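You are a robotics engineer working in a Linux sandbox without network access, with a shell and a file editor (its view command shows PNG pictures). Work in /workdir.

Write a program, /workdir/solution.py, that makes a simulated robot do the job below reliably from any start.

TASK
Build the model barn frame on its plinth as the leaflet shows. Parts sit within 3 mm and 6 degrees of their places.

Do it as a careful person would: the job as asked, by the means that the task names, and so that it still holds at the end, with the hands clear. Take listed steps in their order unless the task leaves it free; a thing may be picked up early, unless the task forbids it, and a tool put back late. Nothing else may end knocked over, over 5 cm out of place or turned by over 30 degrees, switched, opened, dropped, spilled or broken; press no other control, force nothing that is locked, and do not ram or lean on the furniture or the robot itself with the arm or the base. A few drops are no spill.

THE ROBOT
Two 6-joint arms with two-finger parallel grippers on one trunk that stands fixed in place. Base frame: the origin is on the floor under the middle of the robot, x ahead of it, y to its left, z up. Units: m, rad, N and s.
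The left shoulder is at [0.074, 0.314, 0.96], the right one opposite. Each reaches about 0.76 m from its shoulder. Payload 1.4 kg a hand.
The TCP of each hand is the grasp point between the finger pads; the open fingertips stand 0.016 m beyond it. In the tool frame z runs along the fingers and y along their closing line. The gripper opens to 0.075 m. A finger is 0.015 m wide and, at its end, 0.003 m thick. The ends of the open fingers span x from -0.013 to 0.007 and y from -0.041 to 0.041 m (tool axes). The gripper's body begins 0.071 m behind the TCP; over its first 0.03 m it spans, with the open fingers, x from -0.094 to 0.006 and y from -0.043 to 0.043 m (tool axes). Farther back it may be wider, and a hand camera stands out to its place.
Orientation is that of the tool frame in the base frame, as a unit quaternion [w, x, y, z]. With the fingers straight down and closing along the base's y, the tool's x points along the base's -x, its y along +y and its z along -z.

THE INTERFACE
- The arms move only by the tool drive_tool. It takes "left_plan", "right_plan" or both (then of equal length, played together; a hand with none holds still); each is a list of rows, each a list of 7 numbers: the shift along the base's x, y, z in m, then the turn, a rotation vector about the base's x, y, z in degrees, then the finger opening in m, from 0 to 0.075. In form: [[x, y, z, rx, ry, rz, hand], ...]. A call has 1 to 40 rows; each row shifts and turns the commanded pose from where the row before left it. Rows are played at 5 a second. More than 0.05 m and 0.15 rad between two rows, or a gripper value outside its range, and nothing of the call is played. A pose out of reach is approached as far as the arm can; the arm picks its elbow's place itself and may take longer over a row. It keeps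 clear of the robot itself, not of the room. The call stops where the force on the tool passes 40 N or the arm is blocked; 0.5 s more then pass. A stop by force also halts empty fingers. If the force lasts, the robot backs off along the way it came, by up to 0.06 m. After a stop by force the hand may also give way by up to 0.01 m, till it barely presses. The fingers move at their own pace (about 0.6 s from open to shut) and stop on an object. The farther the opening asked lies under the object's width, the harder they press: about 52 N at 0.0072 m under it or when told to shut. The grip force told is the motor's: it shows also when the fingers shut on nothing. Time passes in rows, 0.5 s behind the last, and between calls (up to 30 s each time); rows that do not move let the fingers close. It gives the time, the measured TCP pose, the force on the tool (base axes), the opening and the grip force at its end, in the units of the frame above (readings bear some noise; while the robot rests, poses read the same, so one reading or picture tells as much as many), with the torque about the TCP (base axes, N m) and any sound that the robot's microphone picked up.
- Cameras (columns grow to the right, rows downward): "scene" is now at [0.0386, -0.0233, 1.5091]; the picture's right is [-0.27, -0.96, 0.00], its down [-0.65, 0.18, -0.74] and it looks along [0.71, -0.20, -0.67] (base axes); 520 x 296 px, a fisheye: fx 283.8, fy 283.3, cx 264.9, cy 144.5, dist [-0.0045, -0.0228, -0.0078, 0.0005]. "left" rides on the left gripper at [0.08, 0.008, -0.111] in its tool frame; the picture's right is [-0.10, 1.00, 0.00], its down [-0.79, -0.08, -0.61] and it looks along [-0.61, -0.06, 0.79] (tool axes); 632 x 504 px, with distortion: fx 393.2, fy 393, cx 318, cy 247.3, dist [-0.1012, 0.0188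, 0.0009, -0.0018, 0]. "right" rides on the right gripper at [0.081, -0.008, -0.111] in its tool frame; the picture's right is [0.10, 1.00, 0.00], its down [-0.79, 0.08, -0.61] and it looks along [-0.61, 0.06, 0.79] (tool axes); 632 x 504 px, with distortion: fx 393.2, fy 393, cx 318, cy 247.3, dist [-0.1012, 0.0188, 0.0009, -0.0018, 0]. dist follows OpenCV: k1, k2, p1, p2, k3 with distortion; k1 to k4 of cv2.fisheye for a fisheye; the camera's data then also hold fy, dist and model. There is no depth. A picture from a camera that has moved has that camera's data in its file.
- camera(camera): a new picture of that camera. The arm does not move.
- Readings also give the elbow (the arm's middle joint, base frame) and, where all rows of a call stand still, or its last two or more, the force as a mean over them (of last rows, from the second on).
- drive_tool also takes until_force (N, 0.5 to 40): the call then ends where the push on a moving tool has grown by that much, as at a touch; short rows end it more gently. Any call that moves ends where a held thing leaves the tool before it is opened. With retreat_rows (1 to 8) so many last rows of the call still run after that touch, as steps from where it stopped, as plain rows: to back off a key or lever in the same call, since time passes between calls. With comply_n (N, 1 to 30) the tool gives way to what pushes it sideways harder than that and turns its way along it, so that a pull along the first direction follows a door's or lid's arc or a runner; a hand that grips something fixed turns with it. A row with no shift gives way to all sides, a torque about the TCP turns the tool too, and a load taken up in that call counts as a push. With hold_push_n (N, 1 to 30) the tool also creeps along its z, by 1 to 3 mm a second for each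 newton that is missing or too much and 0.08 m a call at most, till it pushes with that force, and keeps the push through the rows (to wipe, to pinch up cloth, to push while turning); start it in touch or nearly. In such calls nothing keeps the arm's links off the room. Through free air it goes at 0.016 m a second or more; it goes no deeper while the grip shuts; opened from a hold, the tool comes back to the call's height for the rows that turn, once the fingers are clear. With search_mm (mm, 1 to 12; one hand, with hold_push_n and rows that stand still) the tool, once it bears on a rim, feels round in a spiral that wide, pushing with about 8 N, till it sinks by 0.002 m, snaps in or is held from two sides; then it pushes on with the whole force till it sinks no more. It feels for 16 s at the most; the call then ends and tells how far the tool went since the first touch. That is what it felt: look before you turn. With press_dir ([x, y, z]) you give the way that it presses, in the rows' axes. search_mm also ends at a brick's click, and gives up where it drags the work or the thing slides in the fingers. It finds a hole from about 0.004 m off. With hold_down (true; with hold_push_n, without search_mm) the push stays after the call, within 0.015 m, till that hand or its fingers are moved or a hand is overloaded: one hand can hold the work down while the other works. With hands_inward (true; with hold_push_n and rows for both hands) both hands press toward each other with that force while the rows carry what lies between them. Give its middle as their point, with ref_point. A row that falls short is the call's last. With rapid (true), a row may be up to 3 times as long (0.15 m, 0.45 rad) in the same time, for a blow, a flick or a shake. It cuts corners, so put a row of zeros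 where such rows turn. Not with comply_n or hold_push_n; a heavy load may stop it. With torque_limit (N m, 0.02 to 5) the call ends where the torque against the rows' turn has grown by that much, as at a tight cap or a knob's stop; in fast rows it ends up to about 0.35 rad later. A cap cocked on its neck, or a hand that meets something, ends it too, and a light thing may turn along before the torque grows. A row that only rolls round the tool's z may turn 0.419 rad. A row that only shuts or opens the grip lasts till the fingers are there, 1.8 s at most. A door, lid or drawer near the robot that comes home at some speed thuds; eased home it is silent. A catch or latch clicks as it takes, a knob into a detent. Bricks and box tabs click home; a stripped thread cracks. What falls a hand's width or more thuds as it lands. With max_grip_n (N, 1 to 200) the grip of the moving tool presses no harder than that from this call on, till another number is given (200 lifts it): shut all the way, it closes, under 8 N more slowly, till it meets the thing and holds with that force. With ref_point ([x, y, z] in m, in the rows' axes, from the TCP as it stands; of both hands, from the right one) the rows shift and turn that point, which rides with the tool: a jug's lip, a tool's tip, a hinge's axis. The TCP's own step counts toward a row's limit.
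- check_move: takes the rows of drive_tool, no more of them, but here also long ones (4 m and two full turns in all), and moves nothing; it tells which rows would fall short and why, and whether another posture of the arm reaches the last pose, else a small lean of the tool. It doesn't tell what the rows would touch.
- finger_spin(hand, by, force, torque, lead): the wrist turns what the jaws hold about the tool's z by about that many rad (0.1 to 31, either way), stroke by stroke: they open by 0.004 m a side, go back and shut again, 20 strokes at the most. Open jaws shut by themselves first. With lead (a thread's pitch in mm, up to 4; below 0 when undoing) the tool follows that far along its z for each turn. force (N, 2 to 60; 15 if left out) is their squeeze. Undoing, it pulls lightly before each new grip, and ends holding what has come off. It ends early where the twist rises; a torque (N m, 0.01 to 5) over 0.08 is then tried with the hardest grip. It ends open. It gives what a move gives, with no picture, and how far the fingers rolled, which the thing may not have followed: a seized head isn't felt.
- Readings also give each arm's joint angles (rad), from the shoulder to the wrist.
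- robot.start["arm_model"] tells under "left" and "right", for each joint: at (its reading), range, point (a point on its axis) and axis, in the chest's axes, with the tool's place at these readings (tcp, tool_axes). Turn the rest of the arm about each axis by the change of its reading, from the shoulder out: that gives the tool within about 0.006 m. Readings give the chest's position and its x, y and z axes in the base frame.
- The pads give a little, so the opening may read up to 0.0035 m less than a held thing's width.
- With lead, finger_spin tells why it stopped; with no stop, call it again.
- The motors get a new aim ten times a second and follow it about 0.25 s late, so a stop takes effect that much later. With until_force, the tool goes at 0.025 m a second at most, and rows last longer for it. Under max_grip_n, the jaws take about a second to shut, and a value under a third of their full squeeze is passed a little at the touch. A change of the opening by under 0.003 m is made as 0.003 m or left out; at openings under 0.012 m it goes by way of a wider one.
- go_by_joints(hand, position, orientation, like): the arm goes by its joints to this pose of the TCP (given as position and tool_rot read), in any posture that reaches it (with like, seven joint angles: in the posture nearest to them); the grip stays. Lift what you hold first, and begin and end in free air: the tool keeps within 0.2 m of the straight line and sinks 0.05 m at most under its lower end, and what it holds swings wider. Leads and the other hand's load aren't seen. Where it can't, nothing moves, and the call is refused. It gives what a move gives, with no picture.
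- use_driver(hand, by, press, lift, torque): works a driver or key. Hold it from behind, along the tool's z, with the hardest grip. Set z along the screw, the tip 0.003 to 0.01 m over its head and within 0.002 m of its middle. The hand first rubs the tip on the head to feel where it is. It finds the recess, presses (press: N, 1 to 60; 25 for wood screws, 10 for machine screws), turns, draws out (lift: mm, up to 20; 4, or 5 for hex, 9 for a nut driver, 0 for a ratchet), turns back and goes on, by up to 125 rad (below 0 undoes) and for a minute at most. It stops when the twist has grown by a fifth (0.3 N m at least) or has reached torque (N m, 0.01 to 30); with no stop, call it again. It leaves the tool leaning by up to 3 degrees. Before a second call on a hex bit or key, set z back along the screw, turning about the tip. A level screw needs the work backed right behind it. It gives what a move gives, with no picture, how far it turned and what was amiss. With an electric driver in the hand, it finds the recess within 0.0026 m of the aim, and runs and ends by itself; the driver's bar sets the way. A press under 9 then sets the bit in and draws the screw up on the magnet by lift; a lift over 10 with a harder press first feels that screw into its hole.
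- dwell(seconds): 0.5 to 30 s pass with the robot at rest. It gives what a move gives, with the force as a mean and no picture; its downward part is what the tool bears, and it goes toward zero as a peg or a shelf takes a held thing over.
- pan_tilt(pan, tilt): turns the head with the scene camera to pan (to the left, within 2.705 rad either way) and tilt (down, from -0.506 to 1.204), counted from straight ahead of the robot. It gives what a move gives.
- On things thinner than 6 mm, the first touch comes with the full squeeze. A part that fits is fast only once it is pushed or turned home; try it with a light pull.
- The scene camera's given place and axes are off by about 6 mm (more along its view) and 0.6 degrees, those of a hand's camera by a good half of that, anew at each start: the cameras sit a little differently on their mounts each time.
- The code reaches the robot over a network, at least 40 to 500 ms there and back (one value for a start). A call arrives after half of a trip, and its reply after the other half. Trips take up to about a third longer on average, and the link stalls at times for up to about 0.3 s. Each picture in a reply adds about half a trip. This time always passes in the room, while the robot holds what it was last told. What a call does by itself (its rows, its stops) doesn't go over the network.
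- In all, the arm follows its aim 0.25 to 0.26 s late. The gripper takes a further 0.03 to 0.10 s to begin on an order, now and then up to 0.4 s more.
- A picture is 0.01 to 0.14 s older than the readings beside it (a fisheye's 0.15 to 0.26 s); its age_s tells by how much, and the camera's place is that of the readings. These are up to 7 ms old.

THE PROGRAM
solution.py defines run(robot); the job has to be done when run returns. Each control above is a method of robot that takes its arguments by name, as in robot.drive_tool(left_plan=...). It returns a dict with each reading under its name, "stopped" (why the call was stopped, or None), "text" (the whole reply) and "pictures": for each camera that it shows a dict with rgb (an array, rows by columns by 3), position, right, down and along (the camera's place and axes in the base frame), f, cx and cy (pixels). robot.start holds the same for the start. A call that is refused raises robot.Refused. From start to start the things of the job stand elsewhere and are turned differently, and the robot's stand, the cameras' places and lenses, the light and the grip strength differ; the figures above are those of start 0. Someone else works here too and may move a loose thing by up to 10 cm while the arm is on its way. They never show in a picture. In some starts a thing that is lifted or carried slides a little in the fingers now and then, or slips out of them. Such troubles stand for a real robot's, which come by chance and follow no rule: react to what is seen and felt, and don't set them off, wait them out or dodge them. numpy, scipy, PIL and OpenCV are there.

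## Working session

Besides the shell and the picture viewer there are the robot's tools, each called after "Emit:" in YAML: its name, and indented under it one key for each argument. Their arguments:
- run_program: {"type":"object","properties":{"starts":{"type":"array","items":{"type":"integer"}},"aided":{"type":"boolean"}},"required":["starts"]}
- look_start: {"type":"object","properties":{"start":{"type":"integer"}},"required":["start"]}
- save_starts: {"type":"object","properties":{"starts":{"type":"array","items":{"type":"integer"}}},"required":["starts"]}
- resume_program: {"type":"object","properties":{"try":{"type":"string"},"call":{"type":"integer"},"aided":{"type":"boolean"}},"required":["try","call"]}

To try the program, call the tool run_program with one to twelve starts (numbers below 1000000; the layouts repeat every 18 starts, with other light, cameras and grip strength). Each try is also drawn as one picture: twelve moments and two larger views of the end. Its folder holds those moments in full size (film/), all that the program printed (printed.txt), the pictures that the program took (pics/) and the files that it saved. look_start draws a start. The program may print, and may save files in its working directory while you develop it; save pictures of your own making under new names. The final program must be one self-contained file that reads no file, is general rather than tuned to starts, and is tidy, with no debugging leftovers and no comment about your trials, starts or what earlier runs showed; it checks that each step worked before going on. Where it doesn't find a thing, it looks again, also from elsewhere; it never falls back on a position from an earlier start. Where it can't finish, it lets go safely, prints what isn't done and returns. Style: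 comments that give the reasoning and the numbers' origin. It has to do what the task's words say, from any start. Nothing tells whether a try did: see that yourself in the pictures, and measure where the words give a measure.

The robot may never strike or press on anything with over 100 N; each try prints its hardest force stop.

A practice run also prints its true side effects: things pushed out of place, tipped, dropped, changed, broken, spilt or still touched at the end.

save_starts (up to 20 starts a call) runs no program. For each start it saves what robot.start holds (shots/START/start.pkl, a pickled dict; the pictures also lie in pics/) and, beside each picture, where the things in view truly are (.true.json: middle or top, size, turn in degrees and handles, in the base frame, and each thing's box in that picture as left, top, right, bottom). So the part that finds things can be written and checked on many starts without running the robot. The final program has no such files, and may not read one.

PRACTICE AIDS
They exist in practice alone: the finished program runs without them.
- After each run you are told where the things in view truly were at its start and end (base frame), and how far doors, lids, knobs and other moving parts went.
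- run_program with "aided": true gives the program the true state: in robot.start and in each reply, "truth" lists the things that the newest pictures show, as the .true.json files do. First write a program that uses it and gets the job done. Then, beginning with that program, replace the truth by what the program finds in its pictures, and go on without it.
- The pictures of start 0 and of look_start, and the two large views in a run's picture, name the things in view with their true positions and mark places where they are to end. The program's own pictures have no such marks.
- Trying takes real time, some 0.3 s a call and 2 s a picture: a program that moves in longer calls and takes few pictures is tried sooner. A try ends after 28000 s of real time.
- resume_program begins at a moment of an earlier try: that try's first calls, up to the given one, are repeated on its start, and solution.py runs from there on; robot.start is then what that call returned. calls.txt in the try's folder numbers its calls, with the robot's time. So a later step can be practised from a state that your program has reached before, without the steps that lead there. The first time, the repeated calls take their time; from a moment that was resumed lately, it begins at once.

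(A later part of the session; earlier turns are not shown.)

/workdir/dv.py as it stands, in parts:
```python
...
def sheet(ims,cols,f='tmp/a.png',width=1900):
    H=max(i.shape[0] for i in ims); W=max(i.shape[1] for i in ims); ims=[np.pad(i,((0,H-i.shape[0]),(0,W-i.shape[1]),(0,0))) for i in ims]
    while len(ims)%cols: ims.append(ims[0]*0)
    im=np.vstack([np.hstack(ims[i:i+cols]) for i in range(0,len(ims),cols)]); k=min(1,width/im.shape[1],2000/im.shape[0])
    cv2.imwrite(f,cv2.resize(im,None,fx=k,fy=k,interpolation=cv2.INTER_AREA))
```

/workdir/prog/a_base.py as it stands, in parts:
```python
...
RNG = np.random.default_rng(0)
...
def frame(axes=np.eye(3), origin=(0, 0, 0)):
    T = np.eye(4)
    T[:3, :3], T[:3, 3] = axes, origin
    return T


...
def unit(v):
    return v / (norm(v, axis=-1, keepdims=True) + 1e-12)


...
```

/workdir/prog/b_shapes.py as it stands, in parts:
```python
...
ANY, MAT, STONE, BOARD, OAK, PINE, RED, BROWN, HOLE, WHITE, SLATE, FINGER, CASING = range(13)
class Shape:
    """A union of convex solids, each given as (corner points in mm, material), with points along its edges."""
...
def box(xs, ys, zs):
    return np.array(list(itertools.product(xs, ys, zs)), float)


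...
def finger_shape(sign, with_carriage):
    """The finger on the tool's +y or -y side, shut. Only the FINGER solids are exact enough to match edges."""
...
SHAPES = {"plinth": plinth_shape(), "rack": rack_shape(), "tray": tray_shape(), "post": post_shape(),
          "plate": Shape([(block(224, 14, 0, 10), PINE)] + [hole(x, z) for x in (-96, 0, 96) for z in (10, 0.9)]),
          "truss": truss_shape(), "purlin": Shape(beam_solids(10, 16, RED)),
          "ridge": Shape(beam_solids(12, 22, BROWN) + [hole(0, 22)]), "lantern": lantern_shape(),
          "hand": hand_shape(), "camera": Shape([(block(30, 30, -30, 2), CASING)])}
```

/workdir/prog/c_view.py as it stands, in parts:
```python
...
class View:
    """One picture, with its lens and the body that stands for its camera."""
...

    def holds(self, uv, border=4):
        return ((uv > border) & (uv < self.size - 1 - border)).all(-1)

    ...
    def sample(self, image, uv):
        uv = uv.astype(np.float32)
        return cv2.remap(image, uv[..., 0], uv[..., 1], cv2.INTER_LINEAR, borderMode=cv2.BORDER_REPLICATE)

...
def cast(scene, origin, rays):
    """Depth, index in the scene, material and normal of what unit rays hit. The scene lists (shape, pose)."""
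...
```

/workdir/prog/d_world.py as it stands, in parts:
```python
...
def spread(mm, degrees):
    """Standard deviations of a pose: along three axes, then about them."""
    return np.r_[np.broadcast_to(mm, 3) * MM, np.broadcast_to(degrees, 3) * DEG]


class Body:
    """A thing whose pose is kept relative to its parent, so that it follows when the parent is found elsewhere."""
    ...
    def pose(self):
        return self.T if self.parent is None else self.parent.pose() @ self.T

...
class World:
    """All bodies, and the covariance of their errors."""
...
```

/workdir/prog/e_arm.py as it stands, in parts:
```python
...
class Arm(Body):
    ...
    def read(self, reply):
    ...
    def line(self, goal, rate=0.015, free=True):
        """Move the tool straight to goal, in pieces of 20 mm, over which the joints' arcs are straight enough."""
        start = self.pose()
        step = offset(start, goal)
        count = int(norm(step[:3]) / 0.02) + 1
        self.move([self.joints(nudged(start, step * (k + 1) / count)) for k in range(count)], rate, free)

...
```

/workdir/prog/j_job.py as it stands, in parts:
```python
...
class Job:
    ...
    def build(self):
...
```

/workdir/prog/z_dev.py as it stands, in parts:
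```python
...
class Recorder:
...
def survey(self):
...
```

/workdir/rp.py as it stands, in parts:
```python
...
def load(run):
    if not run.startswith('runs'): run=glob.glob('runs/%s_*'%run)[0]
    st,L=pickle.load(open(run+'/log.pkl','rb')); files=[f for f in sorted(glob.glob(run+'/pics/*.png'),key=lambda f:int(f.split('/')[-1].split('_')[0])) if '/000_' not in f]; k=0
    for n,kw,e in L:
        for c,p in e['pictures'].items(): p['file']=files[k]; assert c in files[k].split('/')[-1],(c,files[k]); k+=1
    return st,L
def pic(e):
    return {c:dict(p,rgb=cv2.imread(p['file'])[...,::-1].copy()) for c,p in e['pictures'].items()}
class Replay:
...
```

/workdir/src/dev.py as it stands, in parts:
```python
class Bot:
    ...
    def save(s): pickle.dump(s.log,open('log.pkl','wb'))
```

```bash
cd /workdir/prog; cat j_job.py z_dev.py; cat ../rp.py ../dv.py
```

```text
# ---------------------------------------------------------------------------------------------------- the job

def seat(kind, x, y, z, quarter=0):
    return kind, shift(x * MM, y * MM, z * MM) @ turn(Z, quarter * np.pi / 2)


# The leaflet's steps, as poses on the plinth. The heights add up from the sockets' floor.
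STEPS = ([seat("post", x, y, 14) for x, y in SOCKETS], [seat("plate", 0, y, 110) for y in (-48, 48)],
         [seat("truss", x, 0, 120, 1) for x in (-96, 0, 96)], [seat("purlin", 0, y, 154) for y in (-38, 38)],
         [seat("ridge", 0, 0, 180)], [seat("lantern", 0, 0, 193)])
# How far a part sinks from its first possible touch to its seat (mm).
DEPTH = {"post": 16, "plate": 19, "truss": 9, "purlin": 9, "ridge": 9, "lantern": 9}


SLAB = Shape([(block(240, 140, 0, 14), STONE)], spacing=8 * MM)


def misfit(part, T, goal):
    """How far the part's corners lie from where they belong, and its offset, for the nearest of its twins."""
    corners = box(*zip(part.shape.low, part.shape.high))
    return min(((norm(carry(T, corners) - carry(goal @ twin, corners), axis=1).max(), goal @ twin)
                for twin in twins(part.kind)), key=lambda pair: pair[0])


class Job:
    def __init__(self, robot):
        self.robot, self.world = robot, World()
        self.arms = [Arm(self.world, robot, name) for name in ("left", "right")]
        self.head = Body(self.world, "camera", None, np.eye(4), spread(0, 0))
        self.things, self.parts = [], []

    # ---- seeing

    def look(self, arm):
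        view = View(self.robot.camera(camera=arm.name)["pictures"][arm.name], arm.camera)
        other = self.arms[arm.side > 0]
        return self.world.observe(view, self.things + arm.fingers, [self.table, arm, other, *other.fingers])

    # ---- moving

    def obstacles(self, but=None):
        return [(body.shape, body.pose()) for body in [self.table, *self.things] if body is not but]

    def travel(self, arm, posture):
        other = self.arms[arm.side > 0]
        if not other.parked:
            self.park(other)
        arm.parked = False
        self.drive(arm, posture)

    def drive(self, arm, posture):
        other = self.arms[arm.side > 0]
        obstacles = self.obstacles(arm.held) + other.solids(other.pose(), other.width)
        arm.move(route(arm, posture, obstacles, arm.held and (arm.held.shape, arm.held.T)), 0.1)

    def park(self, arm):
        self.drive(arm, PARKED[arm.side])
        arm.parked = True

    def inspect(self, point, arms=None, distance=0.27, avoid=()):
        """Look at a point with a hand camera, from the easiest direction that is not among those to avoid."""
        options = []
        for arm, swing, pitch in itertools.product(arms or self.arms, np.arange(-120, 121, 20) * DEG, np.arange(0, 51, 10) * DEG):
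            # The fingers hide the picture's middle, so the point is put 22 degrees off their line.
            T = shift(*point) @ turn(Z, swing) @ turn(Y, -pitch) @ FINGERS_DOWN
            T = T @ shift(*-(arm.camera.T[:3, 3] + distance * np.array([-np.sin(22 * DEG), 0, np.cos(22 * DEG)])))
            if all(norm(T[:3, 0] - seen[:3, 0]) > 0.9 for seen in avoid):
                options.append((self.effort(arm, T) + 0.5 * arm.parked, arm, T))
        for cost, arm, T in sorted(options, key=lambda option: option[0]):
            if cost < np.inf and clearance(arm.solids(T, 0.075), self.obstacles(), 0.025) >= 0.025:
                arm.opening = 0.075
                self.travel(arm, arm.joints(T))
                self.look(arm)
                return arm
        raise Setback("no hand can look there")

    # ---- planning

    def effort(self, arm, tools):
        """How awkward tool poses are, with the 35 mm above them that the approach needs. It is infinite out of reach,
        and where the hand leans so far that its camera would meet the table."""
        margin = np.minimum(arm.solve(tools)[1], arm.solve(shift(z=0.035) @ tools)[1] + 0.03)
        lean = np.arccos(np.clip(-tools[..., 2, 2], -1, 1))
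        fine = (margin > 0.07) & (lean < 62 * DEG) & ((tools @ arm.camera.T)[..., 2, 3] > self.table.T[2, 3] + 0.04)
        return np.where(fine, 0.1 / np.maximum(margin, 0.07) + (lean / (40 * DEG)) ** 2, np.inf)

    def efforts(self, kind, poses):
        """The efforts of holding a part at each pose: an array by pose, arm, grip and twin."""
        tools = np.asarray(poses)[:, None, None] @ twins(kind) @ np.array([grip.T for grip in GRIPS[kind]])[:, None]
        return np.stack([self.effort(arm, tools) for arm in self.arms], 1) + [[grip.cost / 2] for grip in GRIPS[kind]]

    def fits(self, arm, part, grip, T):
        """Whether the open hand has room round the part at T, and on its way down there."""
        obstacles = self.obstacles(part) + [(part.shape, T)]
        return all(clearance(arm.solids(shift(z=z) @ T @ grip.T, grip.opening), obstacles, 2 * MM) >= 2 * MM
                   for z in (0, 0.015, 0.03))

    def plan(self, part, goal, stops=()):
        """The cheapest chain of grips that takes the part to goal, if need be by way of some stops, where it is set
        down and taken anew. Returns the cost and the first leg: arm, grip, the part's twin to take, and where to."""
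        poses, checked = [part.pose(), *stops, goal], set()
        table = self.efforts(part.kind, poses)
        shape = table.shape
        table = table.reshape(len(poses), -1, shape[3])
        while True:
            # Costs to go, for ever more legs. Room for the hand is costly to check, so only the best chain is.
            best, togo = table.min(2), [np.r_[np.full(len(poses) - 1, np.inf), 0]]
            while len(togo) < 4 and togo[-1][0] == np.inf:
                togo.append((best + (best + togo[-1][:, None]).min(0)).min(1))
            if togo[-1][0] == np.inf:
                raise Setback(f"no hand can bring the {part.kind} to its place")
            chain, here = [], 0
            for rest in togo[-2::-1]:
                there, hold = np.unravel_index((best[here] + best + rest[:, None]).argmin(), best.shape)
                chain += [(k, hold, table[k, hold].argmin()) for k in (here, there)]
                here = there
            for k, hold, twin in set(chain) - checked:
                checked.add((k, hold, twin))
                if not self.fits(self.arms[hold // shape[2]], part, GRIPS[part.kind][hold % shape[2]], poses[k] @ twins(part.kind)[twin]):
                    table[k, hold, twin] = np.inf
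            if all(table[link] < np.inf for link in chain):
                (_, hold, take), (k, _, leave) = chain[:2]
                return (togo[-1][0] + 5 * len(chain), self.arms[hold // shape[2]], GRIPS[part.kind][hold % shape[2]],
                        twins(part.kind)[take], poses[k] @ twins(part.kind)[leave], len(chain) == 2)

    # ---- the plinth

    def plinth_cost(self, poses):
        """How hard the parts are to place with the plinth at each of the poses; 12 stands for a regrip."""
        total = 0
        for kind, place in sum(STEPS, []):
            taking = self.efforts(kind, [part.pose() for part in self.parts if part.kind == kind]).min(3)
            placing = self.efforts(kind, poses @ place).min(3)
            total = total + np.minimum((taking + placing[:, None]).min((2, 3)), 12).mean(1) * (0.3 if kind == "post" else 1)
        return total

    def bring_plinth(self):
        """The arms reach the roof only on a plinth that stands near, between the boards. If it does not, drag it."""
        plinth = self.plinth
        for _ in range(3):
            here = plinth.pose()
            middle = (self.rack.pose() + self.tray.pose())[1, 3] / 2
            poses = [shift(x, middle + y, here[2, 3]) @ turn(Z, heading(here) + (a - heading(here) + np.pi / 2) % np.pi - np.pi / 2)
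                     for x in np.arange(0.32, 0.53, 0.015) for y in np.arange(-0.09, 0.091, 0.015) for a in np.arange(0, 180, 7.5) * DEG]
            others = [(body.shape, body.pose()) for body in (self.rack, self.tray)]
            poses = [T for T in poses if self.on_table(plinth, T) and clearance([(SLAB, T)], others, 0.015) >= 0.015]
            steps = np.array([offset(here, T) for T in poses])
            cost = self.plinth_cost(np.array([here] + poses))
            cost[1:] += 8 + 10 * norm(steps[:, :3], axis=1) + 2 * np.abs(steps[:, 5])
            print('plinth',here[:2,3]*1e3,heading(here)/DEG,cost[0],[(poses[k-1][:2,3]*1e3,round(heading(poses[k-1])/DEG),round(cost[k],1)) for k in np.argsort(cost)[:3] if k],len(poses))
            for k in np.argsort(cost):
                if k == 0:
                    return
                between = [nudged(here, steps[k - 1] * f) for f in np.linspace(0.1, 1, 10)]
                if clearance([(SLAB, T) for T in between], others, 5 * MM) >= 5 * MM:
                    holds = self.efforts("plinth", between[::3] + [here]).max(0)
                    for side, index, twin in zip(*np.unravel_index(np.argsort(holds, None)[:np.isfinite(holds).sum()], holds.shape)):
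                        arm, grip, twin = self.arms[side], GRIPS["plinth"][index], twins("plinth")[twin]
                        if all(self.fits(arm, plinth, grip, T @ twin) for T in between[::3] + [here]):
                            break
                    else:
                        continue
                    break
            self.reach(arm, plinth, grip, twin)
            arm.grip(0, 60)
            held = inv(arm.pose()) @ plinth.pose()
            arm.haul(poses[k - 1] @ twin @ inv(held))
            T = inv(self.table.pose()) @ arm.pose() @ held
            plinth.attach(self.table, shift(*T[:2, 3]) @ turn(Z, heading(T)), spread((4, 4, 0), (0, 0, 2)))
            arm.grip(grip.opening)
            arm.line(self.above(arm, arm.pose(), 0.05))
            self.look(arm)

    def on_table(self, body, T):
        return carry(T, body.shape.outline)[:, 0].min() > self.front + 0.008

    # ---- handling

    def above(self, arm, T, wanted):
        """T, raised by as much of the wanted height as the arm reaches."""
        for z in np.linspace(wanted, 0, 6):
            if arm.solve(shift(z=z) @ T)[1] > 0.04:
                break
        return shift(z=z) @ T

    def reach(self, arm, part, grip, twin):
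        """Bring the open fingers round the part."""
        def tool():
            return part.pose() @ grip.T

        part.T = part.T @ twin
        top = carry(part.pose(), part.shape.outline)[:, 2].max()
        rise = max(top + 6 * MM - carry(tool(), [0, 0, 0.018])[2], 0.012)
        arm.opening = grip.opening
        self.travel(arm, arm.joints(self.above(arm, tool(), rise + 0.04)))
        self.look(arm)
        for _ in range(3):
            arm.creep(self.above(arm, tool(), rise))
            self.look(arm)
            if norm(offset(arm.pose(), tool())[:2]) < 1.5 * MM:
                break
        arm.line(tool())
        self.look(arm)

    def pick(self, arm, part, grip, twin):
        self.reach(arm, part, grip, twin)
        arm.grip(0)
        if abs(arm.width - grip.width) > 4 * MM:
            raise Setback(f"the grip missed the {part.kind}")
        # The fingers centre the part and square it to their faces.
        T = inv(arm.pose()) @ part.pose()
        ideal = inv(grip.T)
        step = offset(ideal, T)
        part.attach(arm, nudged(ideal, step * [1, 0, 1, 0, 1, 0]), spread((0.7, 0.2, 0.7), (1, 0.7, 0.7)), Grip.PINCH)
        arm.held = part
        arm.line(self.above(arm, arm.pose(), 0.035))
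        self.look(arm)

    def put(self, arm, base, place):
        part = arm.held

        def tool(z=0.0):
            return shift(z=z) @ base.pose() @ place @ inv(part.T)

        def error(z):
            corners = box(*zip(part.shape.low, part.shape.high))
            return carry(part.pose(), corners) - carry(shift(z=z) @ base.pose() @ place, corners)

        hover = (DEPTH[part.kind] + 6) * MM
        self.travel(arm, arm.joints(self.above(arm, tool(), hover + 0.03)))
        self.look(arm)
        for attempt in range(4):
            for _ in range(4):
                arm.creep(tool(hover))
                self.look(arm)
                if norm(error(hover)[::2, :2], axis=1).max() < 1 * MM:
                    break
            arm.line(tool(-4 * MM), 0.01, free=False)
            part.loosen(spread((0.5, 0.1, 0.5), (1, 1, 0.5)), Grip.PINCH)
            self.look(arm)
            if error(0)[::2, 2].mean() < 1.5 * MM:
                break
            arm.line(tool(hover))
        else:
            raise Setback(f"the {part.kind} does not go home")
        T = inv(base.pose()) @ part.pose()
        arm.grip(arm.width + 16 * MM)
        arm.held = None
        part.attach(base, nudged(place, offset(place, T) * [1, 1, 0, 0, 0, 1]), spread((0.7, 0.7, 0.5), 0.7))
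        arm.line(self.above(arm, arm.pose(), 0.055))
        self.look(arm)

    def seated(self, part, place):
        return misfit(part, inv(self.plinth.pose()) @ part.pose(), place)[0] < 3 * MM

    def build(self):
        self.bring_plinth()
        for step in STEPS:
            for kind, place in sorted(step, key=lambda s: -norm((self.plinth.pose() @ s[1])[:2, 3] - shoulder(1 if s[0] in ("post", "truss") else -1)[:2])):
                free = [p for p in self.parts if p.kind == kind and p.parent is not self.plinth]
                options = []
                for part in free:
                    try:
                        options.append((*self.plan(part, self.plinth.pose() @ place), part))
                    except Setback:
                        pass
                if not options:
                    raise Setback(f"no plan for {kind}")
                cost, arm, grip, twin, target, last, part = min(options, key=lambda o: o[0] + 20 * norm(o[-1].pose()[:2, 3] - shoulder(o[1].side)[:2]))
                print('plan', kind, arm.name, round(cost, 1), 'pitch', np.round(np.arccos(-grip.T[2, 2]) / DEG), 'heading', np.round(heading(target @ grip.T @ FINGERS_DOWN) / DEG))
                target = inv(self.plinth.pose()) @ target
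                self.pick(arm, part, grip, twin)
                self.put(arm, self.plinth, target)
        self.park(arm)


def run(robot):
    job = Job(robot)
    job.survey()
    job.build()
# ---- DEV
import pickle,sys,time,traceback,os
np.set_printoptions(suppress=True,linewidth=200,precision=1)
class Recorder:
    def __init__(s,robot): s.r=robot; s.start=robot.start; s.Refused=robot.Refused; s.log=[]; s.truth=robot.start.get('truth'); s.npic=0
    def __getattr__(s,name):
        def call(**kw):
            r=getattr(s.r,name)(**kw)
            e={k:v for k,v in r.items() if k!='pictures'}
            e['pictures']={c:{k:v for k,v in p.items() if k!='rgb'} for c,p in r.get('pictures',{}).items()}
            s.log.append((name,kw,e))
            if name=='camera': s.truth=r.get('truth'); s.npic+=1
            if r.get('stopped'): print('STOP',len(s.log),r['stopped'],r['text'][:300].replace('\n',' | '))
            if 'sound' in r['text'] or 'hear' in r['text']: print('SOUND',len(s.log),[l for l in r['text'].split('\n') if 'sound' in l or 'hear' in l])
            return r
        return call
def rep(res): return ' '.join('%s:%d/%.2f'%(b.kind[:4],n,s) for b,(n,s) in res.items() if n>40)
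_look=Job.look
def look(self,arm,*a,**k):
    f=sys._getframe(1); T=arm.pose(); Th=arm.held and arm.held.T
    res=_look(self,arm,*a,**k); L=f.f_locals; out='%3d %s %-5s d%s'%(len(self.robot.log),arm.name[0],f.f_code.co_name[:5],offset(T,arm.pose())[:3]*1e3)
    part=L.get('part')
    if part is not None:
        if arm.held and 'place' in L:
            g=L['base'].pose()@L['place']; e=offset(g,part.pose()); out+=' err%s%s'%(e[:3]*1e3,e[3:]/DEG)
        elif 'place' in L:
            e=offset(L['place'],inv(L['base'].pose())@part.pose()); out+=' SET%s%s'%(e[:3]*1e3,e[3:]/DEG)
        elif not arm.held and 'grip' in L:
            e=offset(part.pose()@L['grip'].T,arm.pose()); out+=' err%s%s'%(e[:3]*1e3,e[3:]/DEG)
        if Th is not None and arm.held: e=offset(Th,arm.held.T); out+=' slip%s%s'%(e[:3]*1e3,e[3:]/DEG)
        out+=' %s:%d/%.2f'%(part.kind,*res.get(part,(0,0)))
    if 'err' in out and 'slip' in out and res.get(part,(0,0))[1]<.5: print('BADFIT',end=' ')
    low={b:v for b,v in res.items() if v[1]<.45}
    print(out,'low',rep(low) if part is not None else rep(res)); return res
Job.look=look
def survey(self):
    w=self.world; robot=self.robot; self.table=table=Body(w,'table',None,shift(z=.74),spread((0,0,2),0),Shape([(box((200,750),(-600,650),(-20,0)),MAT)],.02))
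    for a in self.arms: self.park(a)
    robot.pan_tilt(pan=0.0,tilt=1.05); robot.camera(camera='scene'); D={}
    for t in robot.truth: D.setdefault(t['name'],[]).append(t)
    P=lambda t,z,a=0:shift(*t['centre'][:2],z)@turn(Z,(t['yaw']+a)*DEG)
    flat=spread((3,3,0),(0,0,1.5)); on=spread((.8,.8,.1),(.1,.1,.6)); out=[]
    self.plinth=Body(w,'plinth',table,P(D['barn plinth'][0],0),flat)
    t=min(D['roof truss'],key=lambda t:t['centre'][0]); rack=Body(w,'rack',table,P(t,0,90),flat)
    out+=[Body(w,'post',rack,shift(x*MM,y*MM,.008),on) for x,y in HOLDERS]+[Body(w,'truss',rack,shift(x*MM,0,.008)@turn(Z,np.pi/2),on) for x in RAILS]
    t=max(D['wall plate'],key=lambda t:t['centre'][1]); tray=Body(w,'tray',table,P(t,0)@shift(y=-.1115),flat)
    for n,k in (('wall plate','plate'),('roof purlin','purlin'),('ridge beam','ridge'),('roof lantern','lantern')):
        for t in D[n]:
            if 1: out.append(Body(w,k,tray,inv(tray.T)@P(t,t['foot_top_z'][0]-.74),on))
    self.rack,self.tray=rack,tray; self.front=(rack.T[0,3]+tray.T[0,3])/2-.2
    self.parts=out; self.things=[self.plinth,rack,tray]+out
Job.survey=survey
NAMES={'barn post':'post','wall plate':'plate','roof truss':'truss','roof purlin':'purlin','ridge beam':'ridge','roof lantern':'lantern'}
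def post(job):
    r=job.robot
    for a in job.arms:
        if a.held and a.width<.003:
            part=a.held; print('DROP',part.kind,'from',part.pose()[:3,3]*1e3); a.held=None; job.things.remove(part); job.parts.remove(part)
            a.grip(.05); a.line(job.above(a,a.pose(),.04)); job.park(a); r.camera(camera='scene')
            for t in r.truth:
                if NAMES.get(t['name'])==part.kind and min([norm(carry(p.pose(),p.shape.middle)-t['centre']) for p in job.parts if p.kind==part.kind]+[1])>.02:
                    print('LIES',t); seen=[]
                    for k in range(3): seen.append(job.inspect(t['centre'],avoid=seen).pose())
def run(robot):
    r=Recorder(robot); t=time.process_time()
    try:
        job=Job(r); job.survey(); job.build()
    except Exception as e:
        print('FAIL',repr(e)[:150],[f.name for f in traceback.extract_tb(e.__traceback__)])
        try: post(job)
        except Exception: traceback.print_exc(file=sys.stdout)
    finally:
        print('cpu',time.process_time()-t,'calls',len(r.log),'pics',r.npic)
        print('END')
        if not os.environ.get('REPLAY'): pickle.dump((r.start,r.log),open('log.pkl','wb'))
# replay: exec(open('rp.py').read()); job=replay('runs/011_start1',stop=N)
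import os,io,contextlib
os.environ['REPLAY']='1'
exec(open('dv.py').read())
exec(open('prog/z_dev.py').read())
class Done(BaseException): pass
def load(run):
    if not run.startswith('runs'): run=glob.glob('runs/%s_*'%run)[0]
    st,L=pickle.load(open(run+'/log.pkl','rb')); files=[f for f in sorted(glob.glob(run+'/pics/*.png'),key=lambda f:int(f.split('/')[-1].split('_')[0])) if '/000_' not in f]; k=0
    for n,kw,e in L:
        for c,p in e['pictures'].items(): p['file']=files[k]; assert c in files[k].split('/')[-1],(c,files[k]); k+=1
    return st,L
def pic(e):
    return {c:dict(p,rgb=cv2.imread(p['file'])[...,::-1].copy()) for c,p in e['pictures'].items()}
class Replay:
    class Refused(Exception): pass
    def __init__(s,run,stop): s.start,s.L=load(run); s.i=0; s.stop=stop or len(s.L)
    def __getattr__(s,name):
        def call(**kw):
            if s.i>=s.stop: raise Done()
            n,k,e=s.L[s.i]
            if n!=name or set(k)!=set(kw): print('DIVERGED at',s.i+1,n,name); raise Done()
            s.i+=1; return dict(e,pictures=pic(e))
        return call
def replay(run,stop=None,quiet=True):
    job=Job(Recorder(Replay(run,stop))); out=io.StringIO()
    with contextlib.redirect_stdout(out if quiet else sys.stdout):
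        try: job.survey(); job.build()
        except (Done,Setback) as e: print(repr(e))
    print(out.getvalue()[-300:]); return job
import os
os.environ['OMP_NUM_THREADS']=os.environ['OPENBLAS_NUM_THREADS']='1'
import glob,pickle,json,time,sys,types
exec(''.join(open(f).read() for f in sorted(glob.glob('/workdir/prog/[a-y]_*.py'))))
np.set_printoptions(suppress=True,linewidth=170,precision=2)
def draw(view,edges,sc=2,gam=.7,crop=None,flip=True):
    im=cv2.resize(((view.rgb[...,::-1]/255.)**gam*255).astype(np.uint8),None,fx=sc,fy=sc,interpolation=cv2.INTER_CUBIC)
    if edges is not None and len(edges.owner):
        w=edges.measure(.8)[1]
        for p,k in zip(view.pixels(edges.points()),w):
            x,y=np.round((p+.5)*sc-.5).astype(int); im[max(y-1,0):y+1,max(x-1,0):x+1]=(255,80,0) if k>.3 else (0,0,255)
    if not view.fisheye and flip: im=im[::-1,::-1]
    if crop is not None: im=im[int(crop[1]*sc):int(crop[3]*sc),int(crop[0]*sc):int(crop[2]*sc)]
    return np.ascontiguousarray(im)
def sheet(ims,cols,f='tmp/a.png',width=1900):
    H=max(i.shape[0] for i in ims); W=max(i.shape[1] for i in ims); ims=[np.pad(i,((0,H-i.shape[0]),(0,W-i.shape[1]),(0,0))) for i in ims]
    while len(ims)%cols: ims.append(ims[0]*0)
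    im=np.vstack([np.hstack(ims[i:i+cols]) for i in range(0,len(ims),cols)]); k=min(1,width/im.shape[1],2000/im.shape[0])
    cv2.imwrite(f,cv2.resize(im,None,fx=k,fy=k,interpolation=cv2.INTER_AREA))
```

```bash
cd /workdir; ls runs; cat > v1.py <<'E'
exec(open('rp.py').read())
ims=[]
for r in sorted(glob.glob('runs/013_*'),key=lambda s:int(s.split('start')[1])):
    st,L=load(r)
    for n,kw,e in L:
        if 'scene' in e['pictures'] and n=='camera':
            im=pic(e)['scene']['rgb'][...,::-1].copy(); cv2.putText(im,r.split('_')[1],(5,20),0,.6,(255,255,255),2); ims.append(im); break
sheet(ims,3)
E
python3 v1.py
```

```text
002_start1
003_start1
004_start9
005_start9
006_start9
007_start9
008_start9
009_start9
010_start1
011_start1
012_start0
012_start17
012_start8
012_start9
013_start0
013_start1
013_start10
013_start14
013_start16
013_start17
013_start18
013_start19
013_start21
013_start3
013_start4
013_start9
```

View /workdir/tmp/a.png

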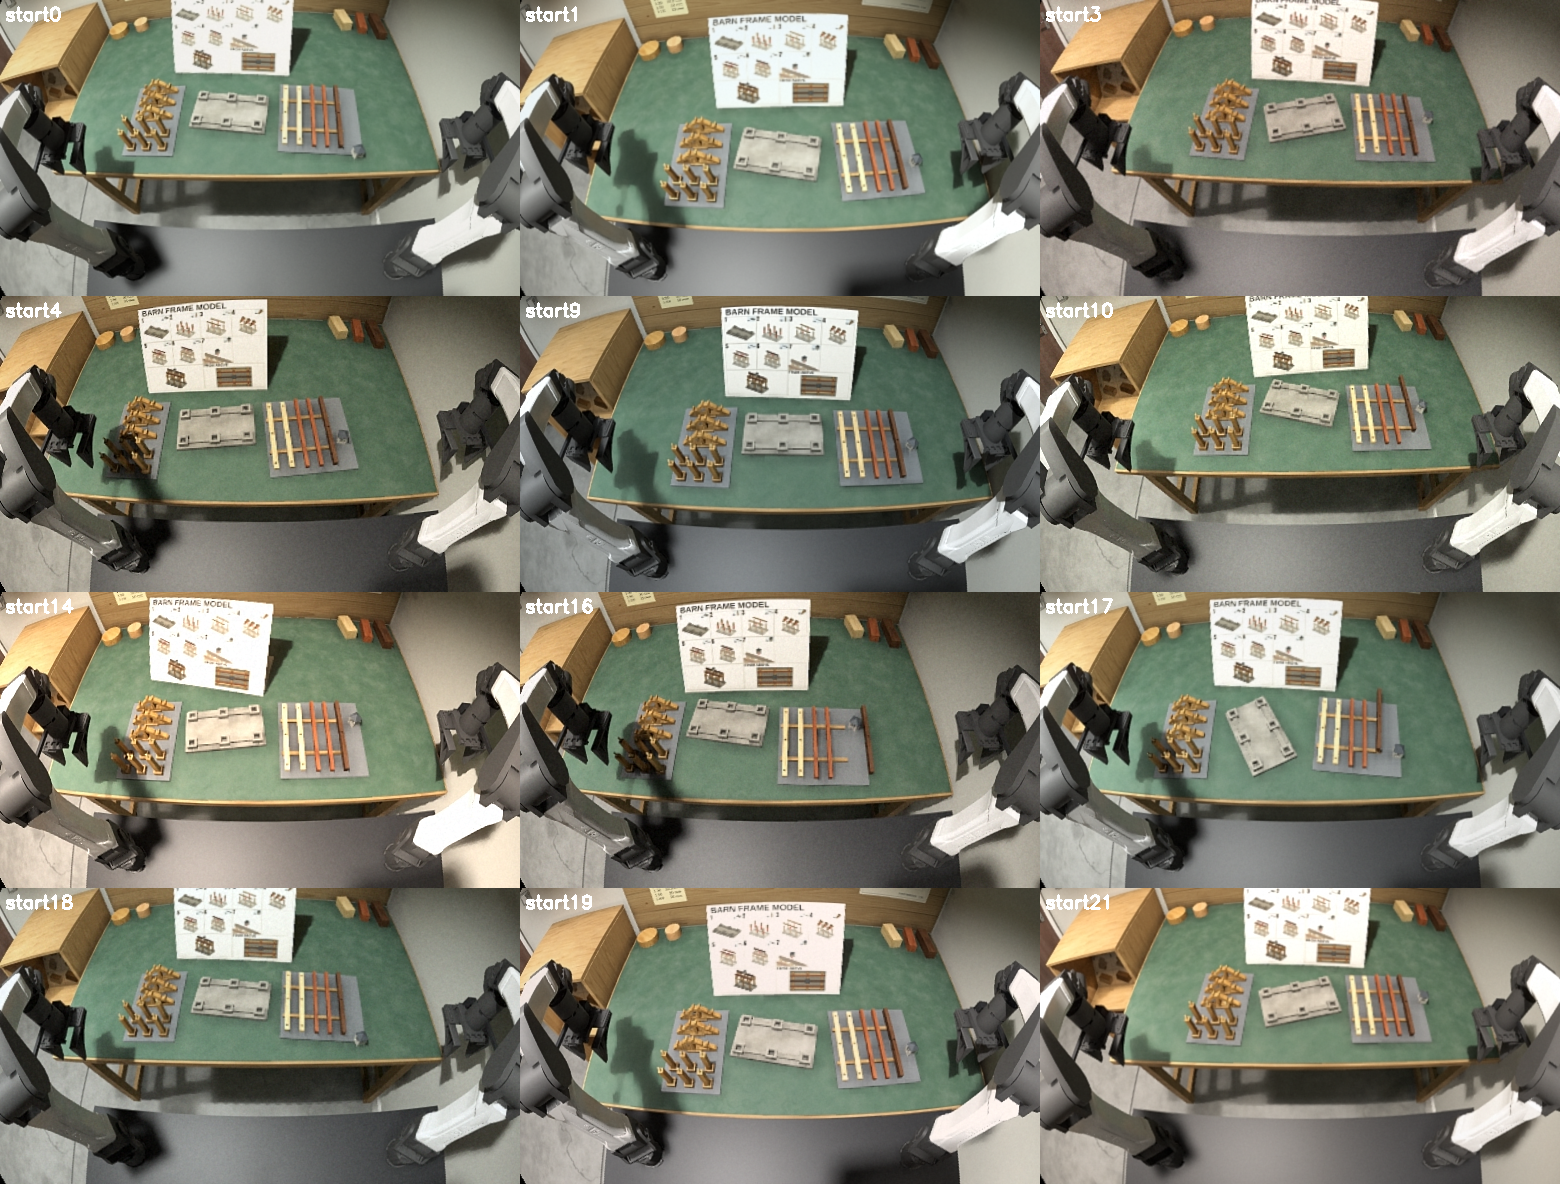

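```bash
cd /workdir; cp -r prog tmp/prog013; python3 - <<'E'
import re
p='prog/c_view.py'; s=open(p).read()
s=s.replace('''    def holds(self, uv, border=4):''','''    def rays(self, uv):
        """The unit rays through pixels, in the base frame."""
        lens = np.array([[self.focal[0], 0, self.centre[0]], [0, self.focal[1], self.centre[1]], [0, 0, 1]])
        flat = (cv2.fisheye if self.fisheye else cv2).undistortPoints(np.float64(uv).reshape(-1, 1, 2), lens, self.dist)
        return unit(np.c_[flat[:, 0], np.ones(len(flat))]) @ self.camera.pose()[:3, :3].T

    def holds(self, uv, border=4):''')
open(p,'w').write(s)
E
cat > v2.py <<'E'
exec(open('rp.py').read())
out={}
for run in sys.argv[2:]:
    snaps=[]
    _obs=World.observe
    def observe(self,view,bodies,scenery):
        res=_obs(self,view,bodies,scenery)
        n=len(JOB[0].robot.log); e=JOB[0].robot.log[-1][2]; p=list(e['pictures'].values())[0]
        snaps.append(dict(n=n,pic=p,cam=list(e['pictures'])[0],eye=view.camera.pose(),things=[(b.kind,b.pose(),b.parent.kind if b.parent else None,res.get(b,(0,0))) for b in [*bodies,*scenery]]))
        return res
    World.observe=observe
    JOB=[Job(Recorder(Replay(run,None)))]
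    with contextlib.redirect_stdout(io.StringIO()):
        try: JOB[0].survey(); JOB[0].build()
        except BaseException as e: pass
    World.observe=_obs
    print(run,len(snaps),len(JOB[0].robot.log),flush=True); out[run]=snaps
pickle.dump(out,open(sys.argv[1],'wb'))
E
time ( python3 v2.py tmp/sn1.pkl runs/013_start{0,1,3,4,9,10} & python3 v2.py tmp/sn2.pkl runs/013_start{14,16,17,18,19,21}; wait )
```

```text
runs/013_start0 63 179
runs/013_start1 47 127
runs/013_start3 15 59
runs/013_start14 157 433
runs/013_start4 134 371
runs/013_start16 147 411
runs/013_start9 117 323
runs/013_start17 141 376
runs/013_start10 160 443
runs/013_start18 139 385
runs/013_start19 138 369
runs/013_start21 53 159
real	4m12.986s
user	7m10.006s
sys	0m1.327s
```

```bash
cd /workdir; cat > sn.py <<'E'
exec(open('rp.py').read())
SN={}
for f in sorted(glob.glob('tmp/sn*.pkl')): SN.update(pickle.load(open(f,'rb')))
TABLE=Shape([(box((340,700),(-400,450),(-20,0)),MAT)],.02)
FING={(s,c):finger_shape(s,c) for s in (1,-1) for c in (True,False)}
def snap_view(s):
    w=World(); cam=Body(w,'camera',None,s['eye'],spread(0,0))
    return View(dict(s['pic'],rgb=cv2.imread(s['pic']['file'])[...,::-1].copy()),cam)
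def snap_scene(s):
    sc=[]; k=0; side=1 if s['cam']=='left' else -1
    for kind,T,par,_ in s['things']:
        if kind=='finger':
            sg=(1,-1)[k%2]; sd=side if k<2 else -side; k+=1; sc.append((FING[sg,sg==sd],T))
        elif kind=='table': sc.append((TABLE,T))
        else: sc.append((SHAPES[kind],T))
    return sc
MN='ANY MAT STONE BOARD OAK PINE RED BROWN HOLE WHITE SLATE FINGER CASING'.split()
E
cat > v3.py <<'E'
exec(open('sn.py').read())
D=[]
for ri,(run,snaps) in enumerate(SN.items()):
    for si,s in enumerate(snaps):
        if si%2: continue
        v=snap_view(s); sc=snap_scene(s)
        uv=RNG.uniform([4,4],v.size-5,(5000,2))
        r=[cast(sc,s['eye'][:3,3],v.rays(uv+d)) for d in ([2.5,0],[-1.5,2],[-1.5,-2])]
        ok=(r[0][2]==r[1][2])&(r[0][2]==r[2][2])&(r[0][2]>0)
        good=np.array([t[3][1]>.5 or t[0] in('table','finger') for t in s['things']]+[False])[r[0][1]]
        ok&=good
        c=v.sample(v.image,uv[None])[0]
        D.append(np.c_[np.tile([ri,si,s['cam']=='left'],(ok.sum(),1)),r[0][2][ok],c[ok],r[0][3][ok],uv[ok]].astype(np.float32))
D=np.vstack(D); np.save('tmp/col.npy',D); print(D.shape)
E
time python3 v3.py; cat > v4.py <<'E'
exec(open('sn.py').read())
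D=np.load('tmp/col.npy'); L=np.log(D[:,4:7]+3); F=np.c_[L[:,0]-L[:,1],L[:,2]-L[:,1],L.mean(1)]
for m in range(1,12):
    k=D[:,3]==m
    if k.sum(): print(MN[m],k.sum(),*[np.percentile(F[k,j],[2,16,50,84,98]) for j in range(3)])
for ri in range(12):
  for c in (0,1):
    k=(D[:,0]==ri)&(D[:,2]==c)&(D[:,3]==MAT)
    if k.sum(): 
        per=np.array([np.median(F[k&(D[:,1]==si)],0) for si in np.unique(D[k,1])])
        print(list(SN)[ri],c,np.median(per,0),per.std(0), np.median(F[(D[:,0]==ri)&(D[:,2]==c)&(D[:,3]==STONE)],0)-np.median(per,0),np.median(F[(D[:,0]==ri)&(D[:,2]==c)&(D[:,3]==BOARD)],0)-np.median(per,0))
E
python3 v4.py
```

```text
(1677401, 12)
MAT 448190 [-0.3 -0.3 -0.2 -0.2  0.1] [-0.4 -0.2 -0.2 -0.2 -0. ] [2.9 4.2 4.7 4.9 5.5]
STONE 209421 [-0.   0.   0.   0.1  0.2] [-0.3 -0.2 -0.1 -0.1 -0. ] [2.8 3.6 4.9 5.3 5.5]
BOARD 267501 [-0.1 -0.  -0.   0.1  0.2] [-0.3 -0.1 -0.   0.   0. ] [2.3 3.3 4.8 5.1 5.3]
OAK 229084 [0.1 0.2 0.3 0.4 0.5] [-1.  -0.8 -0.6 -0.5 -0.3] [2.4 3.4 4.1 4.8 5.3]
PINE 52335 [-0.   0.1  0.2  0.2  0.3] [-0.7 -0.5 -0.4 -0.3 -0.1] [2.8 3.7 4.7 5.4 5.5]
RED 49721 [0.4 0.5 0.6 0.7 0.9] [-0.9 -0.7 -0.5 -0.4 -0.3] [2.1 2.9 3.9 4.8 5.1]
BROWN 18278 [0.2 0.3 0.4 0.5 0.7] [-0.7 -0.5 -0.4 -0.3 -0.2] [1.7 2.5 3.6 4.4 4.7]
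HOLE 517 [-0.   0.1  0.2  0.4  0.6] [-0.9 -0.7 -0.4 -0.1 -0. ] [1.2 1.9 3.7 4.6 5.1]
WHITE 1940 [-0.1 -0.   0.   0.1  0.2] [-0.3 -0.2 -0.1 -0.1 -0. ] [2.6 3.5 4.1 4.8 5.2]
SLATE 3415 [-0.1 -0.1 -0.   0.   0.1] [-0.3 -0.1 -0.   0.   0.1] [2.  2.9 3.7 4.6 5. ]
FINGER 156324 [-0.1 -0.   0.   0.1  0.2] [-0.3 -0.2 -0.2 -0.1 -0. ] [3.  3.3 3.5 3.9 4.2]
runs/013_start0 0 [-0.3 -0.2  4.7] [0.  0.  0.1] [ 0.3 -0.1 -1.2] [ 0.2  0.1 -1.4]
runs/013_start0 1 [-0.2 -0.2  4.8] [0.  0.  0.1] [0.3 0.1 0.3] [0.2 0.2 0.1]
runs/013_start1 1 [-0.2 -0.2  4.9] [0.  0.  0.2] [0.2 0.1 0.2] [ 0.2  0.2 -0.1]
runs/013_start3 0 [-0.2 -0.2  4.6] [0. 0. 0.] [ 0.2  0.  -0.8] [0.2 0.2 0.1]
runs/013_start3 1 [-0.3 -0.2  4. ] [0.  0.  0.1] [0.3 0.1 0.2] [ 0.3  0.2 -1.5]
runs/013_start4 0 [-0.3 -0.2  4.6] [0.  0.  0.1] [ 0.3 -0.  -0.9] [0.2 0.2 0.2]
runs/013_start4 1 [-0.2 -0.2  4.6] [0.  0.  0.1] [0.3 0.1 0.3] [ 0.2  0.2 -0.4]
runs/013_start9 0 [-0.2 -0.2  4.9] [0.  0.  0.1] [ 0.3  0.1 -0.3] [0.2 0.2 0.1]
runs/013_start9 1 [-0.2 -0.2  4.6] [0.  0.  0.1] [ 0.3  0.1 -0.1] [0.2 0.2 0.1]
runs/013_start10 0 [-0.2 -0.2  4.5] [0.  0.  0.1] [0.3 0.1 0.3] [0.2 0.2 0.2]
runs/013_start10 1 [-0.2 -0.2  4.6] [0.  0.  0.1] [0.3 0.1 0. ] [0.2 0.2 0.1]
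runs/013_start14 0 [-0.1 -0.2  5. ] [0.  0.  0.4] [ 0.3  0.  -0.6] [0.2 0.2 0.1]
runs/013_start14 1 [-0.2 -0.2  4.8] [0.  0.  0.1] [0.3 0.1 0.2] [ 0.2  0.2 -0.2]
runs/013_start16 0 [-0.2 -0.2  4.8] [0.  0.  0.1] [ 0.3  0.1 -0.1] [0.2 0.2 0.2]
runs/013_start16 1 [-0.2 -0.2  4.6] [0.  0.  0.1] [0.3 0.1 0.3] [0.2 0.2 0. ]
runs/013_start17 0 [-0.2 -0.2  4.7] [0.1 0.  0.2] [ 0.3  0.1 -0. ] [0.2 0.2 0.3]
runs/013_start17 1 [-0.2 -0.2  4.6] [0.  0.  0.2] [ 0.3  0.1 -0. ] [0.2 0.2 0.2]
runs/013_start18 0 [-0.3 -0.2  4.7] [0.  0.  0.4] [0.3 0.1 0.4] [0.2 0.2 0.1]
runs/013_start18 1 [-0.3 -0.2  4.8] [0.  0.  0.1] [0.3 0.1 0.4] [0.2 0.2 0.1]
runs/013_start19 0 [-0.2 -0.2  4.7] [0.1 0.  0.1] [0.2 0.1 0.3] [0.2 0.2 0.2]
runs/013_start19 1 [-0.3 -0.1  5. ] [0.  0.  0.2] [0.3 0.1 0.1] [0.2 0.2 0. ]
runs/013_start21 0 [-0.2 -0.2  4.8] [0.  0.  0.1] [ 0.2  0.  -0.8] [0.2 0.2 0.1]
runs/013_start21 1 [-0.3 -0.2  4.9] [0.  0.  0.1] [0.3 0.1 0.2] [0.2 0.2 0. ]
real	0m19.938s
user	0m19.332s
sys	0m0.464s
```

```bash
cd /workdir; cat > v4.py <<'E'
exec(open('sn.py').read())
np.set_printoptions(precision=2)
D=np.load('tmp/col.npy'); L=np.log(D[:,4:7]+3); F=np.c_[L[:,0]-L[:,1],L[:,2]-L[:,1],L.mean(1)]
G=F.copy()
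for ri in range(12):
  for c in (0,1):
    kk=(D[:,0]==ri)&(D[:,2]==c); k=kk&(D[:,3]==MAT)&(F[:,2]>4.2)&(F[:,2]<5.2)
    if k.sum(): print(ri,c,np.median(F[k],0)); G[kk,:2]-=np.median(F[k],0)[:2]
# scatter: u vs brightness, v vs brightness, u vs v
cols={MAT:(0,200,0),STONE:(200,200,200),BOARD:(255,120,0),OAK:(0,160,220),PINE:(120,255,255),RED:(0,0,255),BROWN:(30,60,120),WHITE:(255,0,255),SLATE:(255,255,0),FINGER:(90,90,90)}
ims=[]
for lo,hi in((2,3),(3,3.8),(3.8,4.4),(4.4,4.9),(4.9,5.25),(5.25,6)):
    im=np.zeros((600,630,3),np.uint8)
    for g in np.arange(-1,1.3,.2):
        cv2.line(im,(int((g+.2)*420),0),(int((g+.2)*420),600),(40,40,40)); cv2.line(im,(0,int((.4-g)*420)),(630,int((.4-g)*420)),(40,40,40))
    P=[]
    for m,c in cols.items():
        k=np.nonzero((D[:,3]==m)&(G[:,2]>lo)&(G[:,2]<hi))[0]; k=RNG.permutation(k)[:1500]
        P+=[(G[i,0],G[i,1],c) for i in k]
    for i in RNG.permutation(len(P)):
        u,v,c=P[i]; cv2.circle(im,(int((u+.2)*420),int((.4-v)*420)),1,c,-1)
    cv2.putText(im,'%g-%g'%(lo,hi),(450,20),0,.6,(255,255,255),1); ims.append(im)
sheet(ims,3)
E
python3 v4.py
```

```text
0 0 [-0.31 -0.17  4.71]
0 1 [-0.23 -0.16  4.85]
1 1 [-0.23 -0.19  4.67]
2 0 [-0.19 -0.22  4.66]
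2 1 [-0.25 -0.21  4.28]
3 0 [-0.26 -0.2   4.65]
3 1 [-0.21 -0.23  4.62]
4 0 [-0.24 -0.2   4.88]
4 1 [-0.24 -0.19  4.65]
5 0 [-0.2  -0.23  4.51]
5 1 [-0.24 -0.19  4.63]
6 0 [-0.15 -0.22  4.95]
6 1 [-0.18 -0.22  4.76]
7 0 [-0.22 -0.21  4.73]
7 1 [-0.22 -0.21  4.62]
8 0 [-0.22 -0.19  4.66]
8 1 [-0.25 -0.17  4.69]
9 0 [-0.26 -0.21  4.73]
9 1 [-0.25 -0.18  4.87]
10 0 [-0.24 -0.16  4.62]
10 1 [-0.3  -0.12  4.91]
11 0 [-0.18 -0.18  4.77]
11 1 [-0.28 -0.17  4.93]
```

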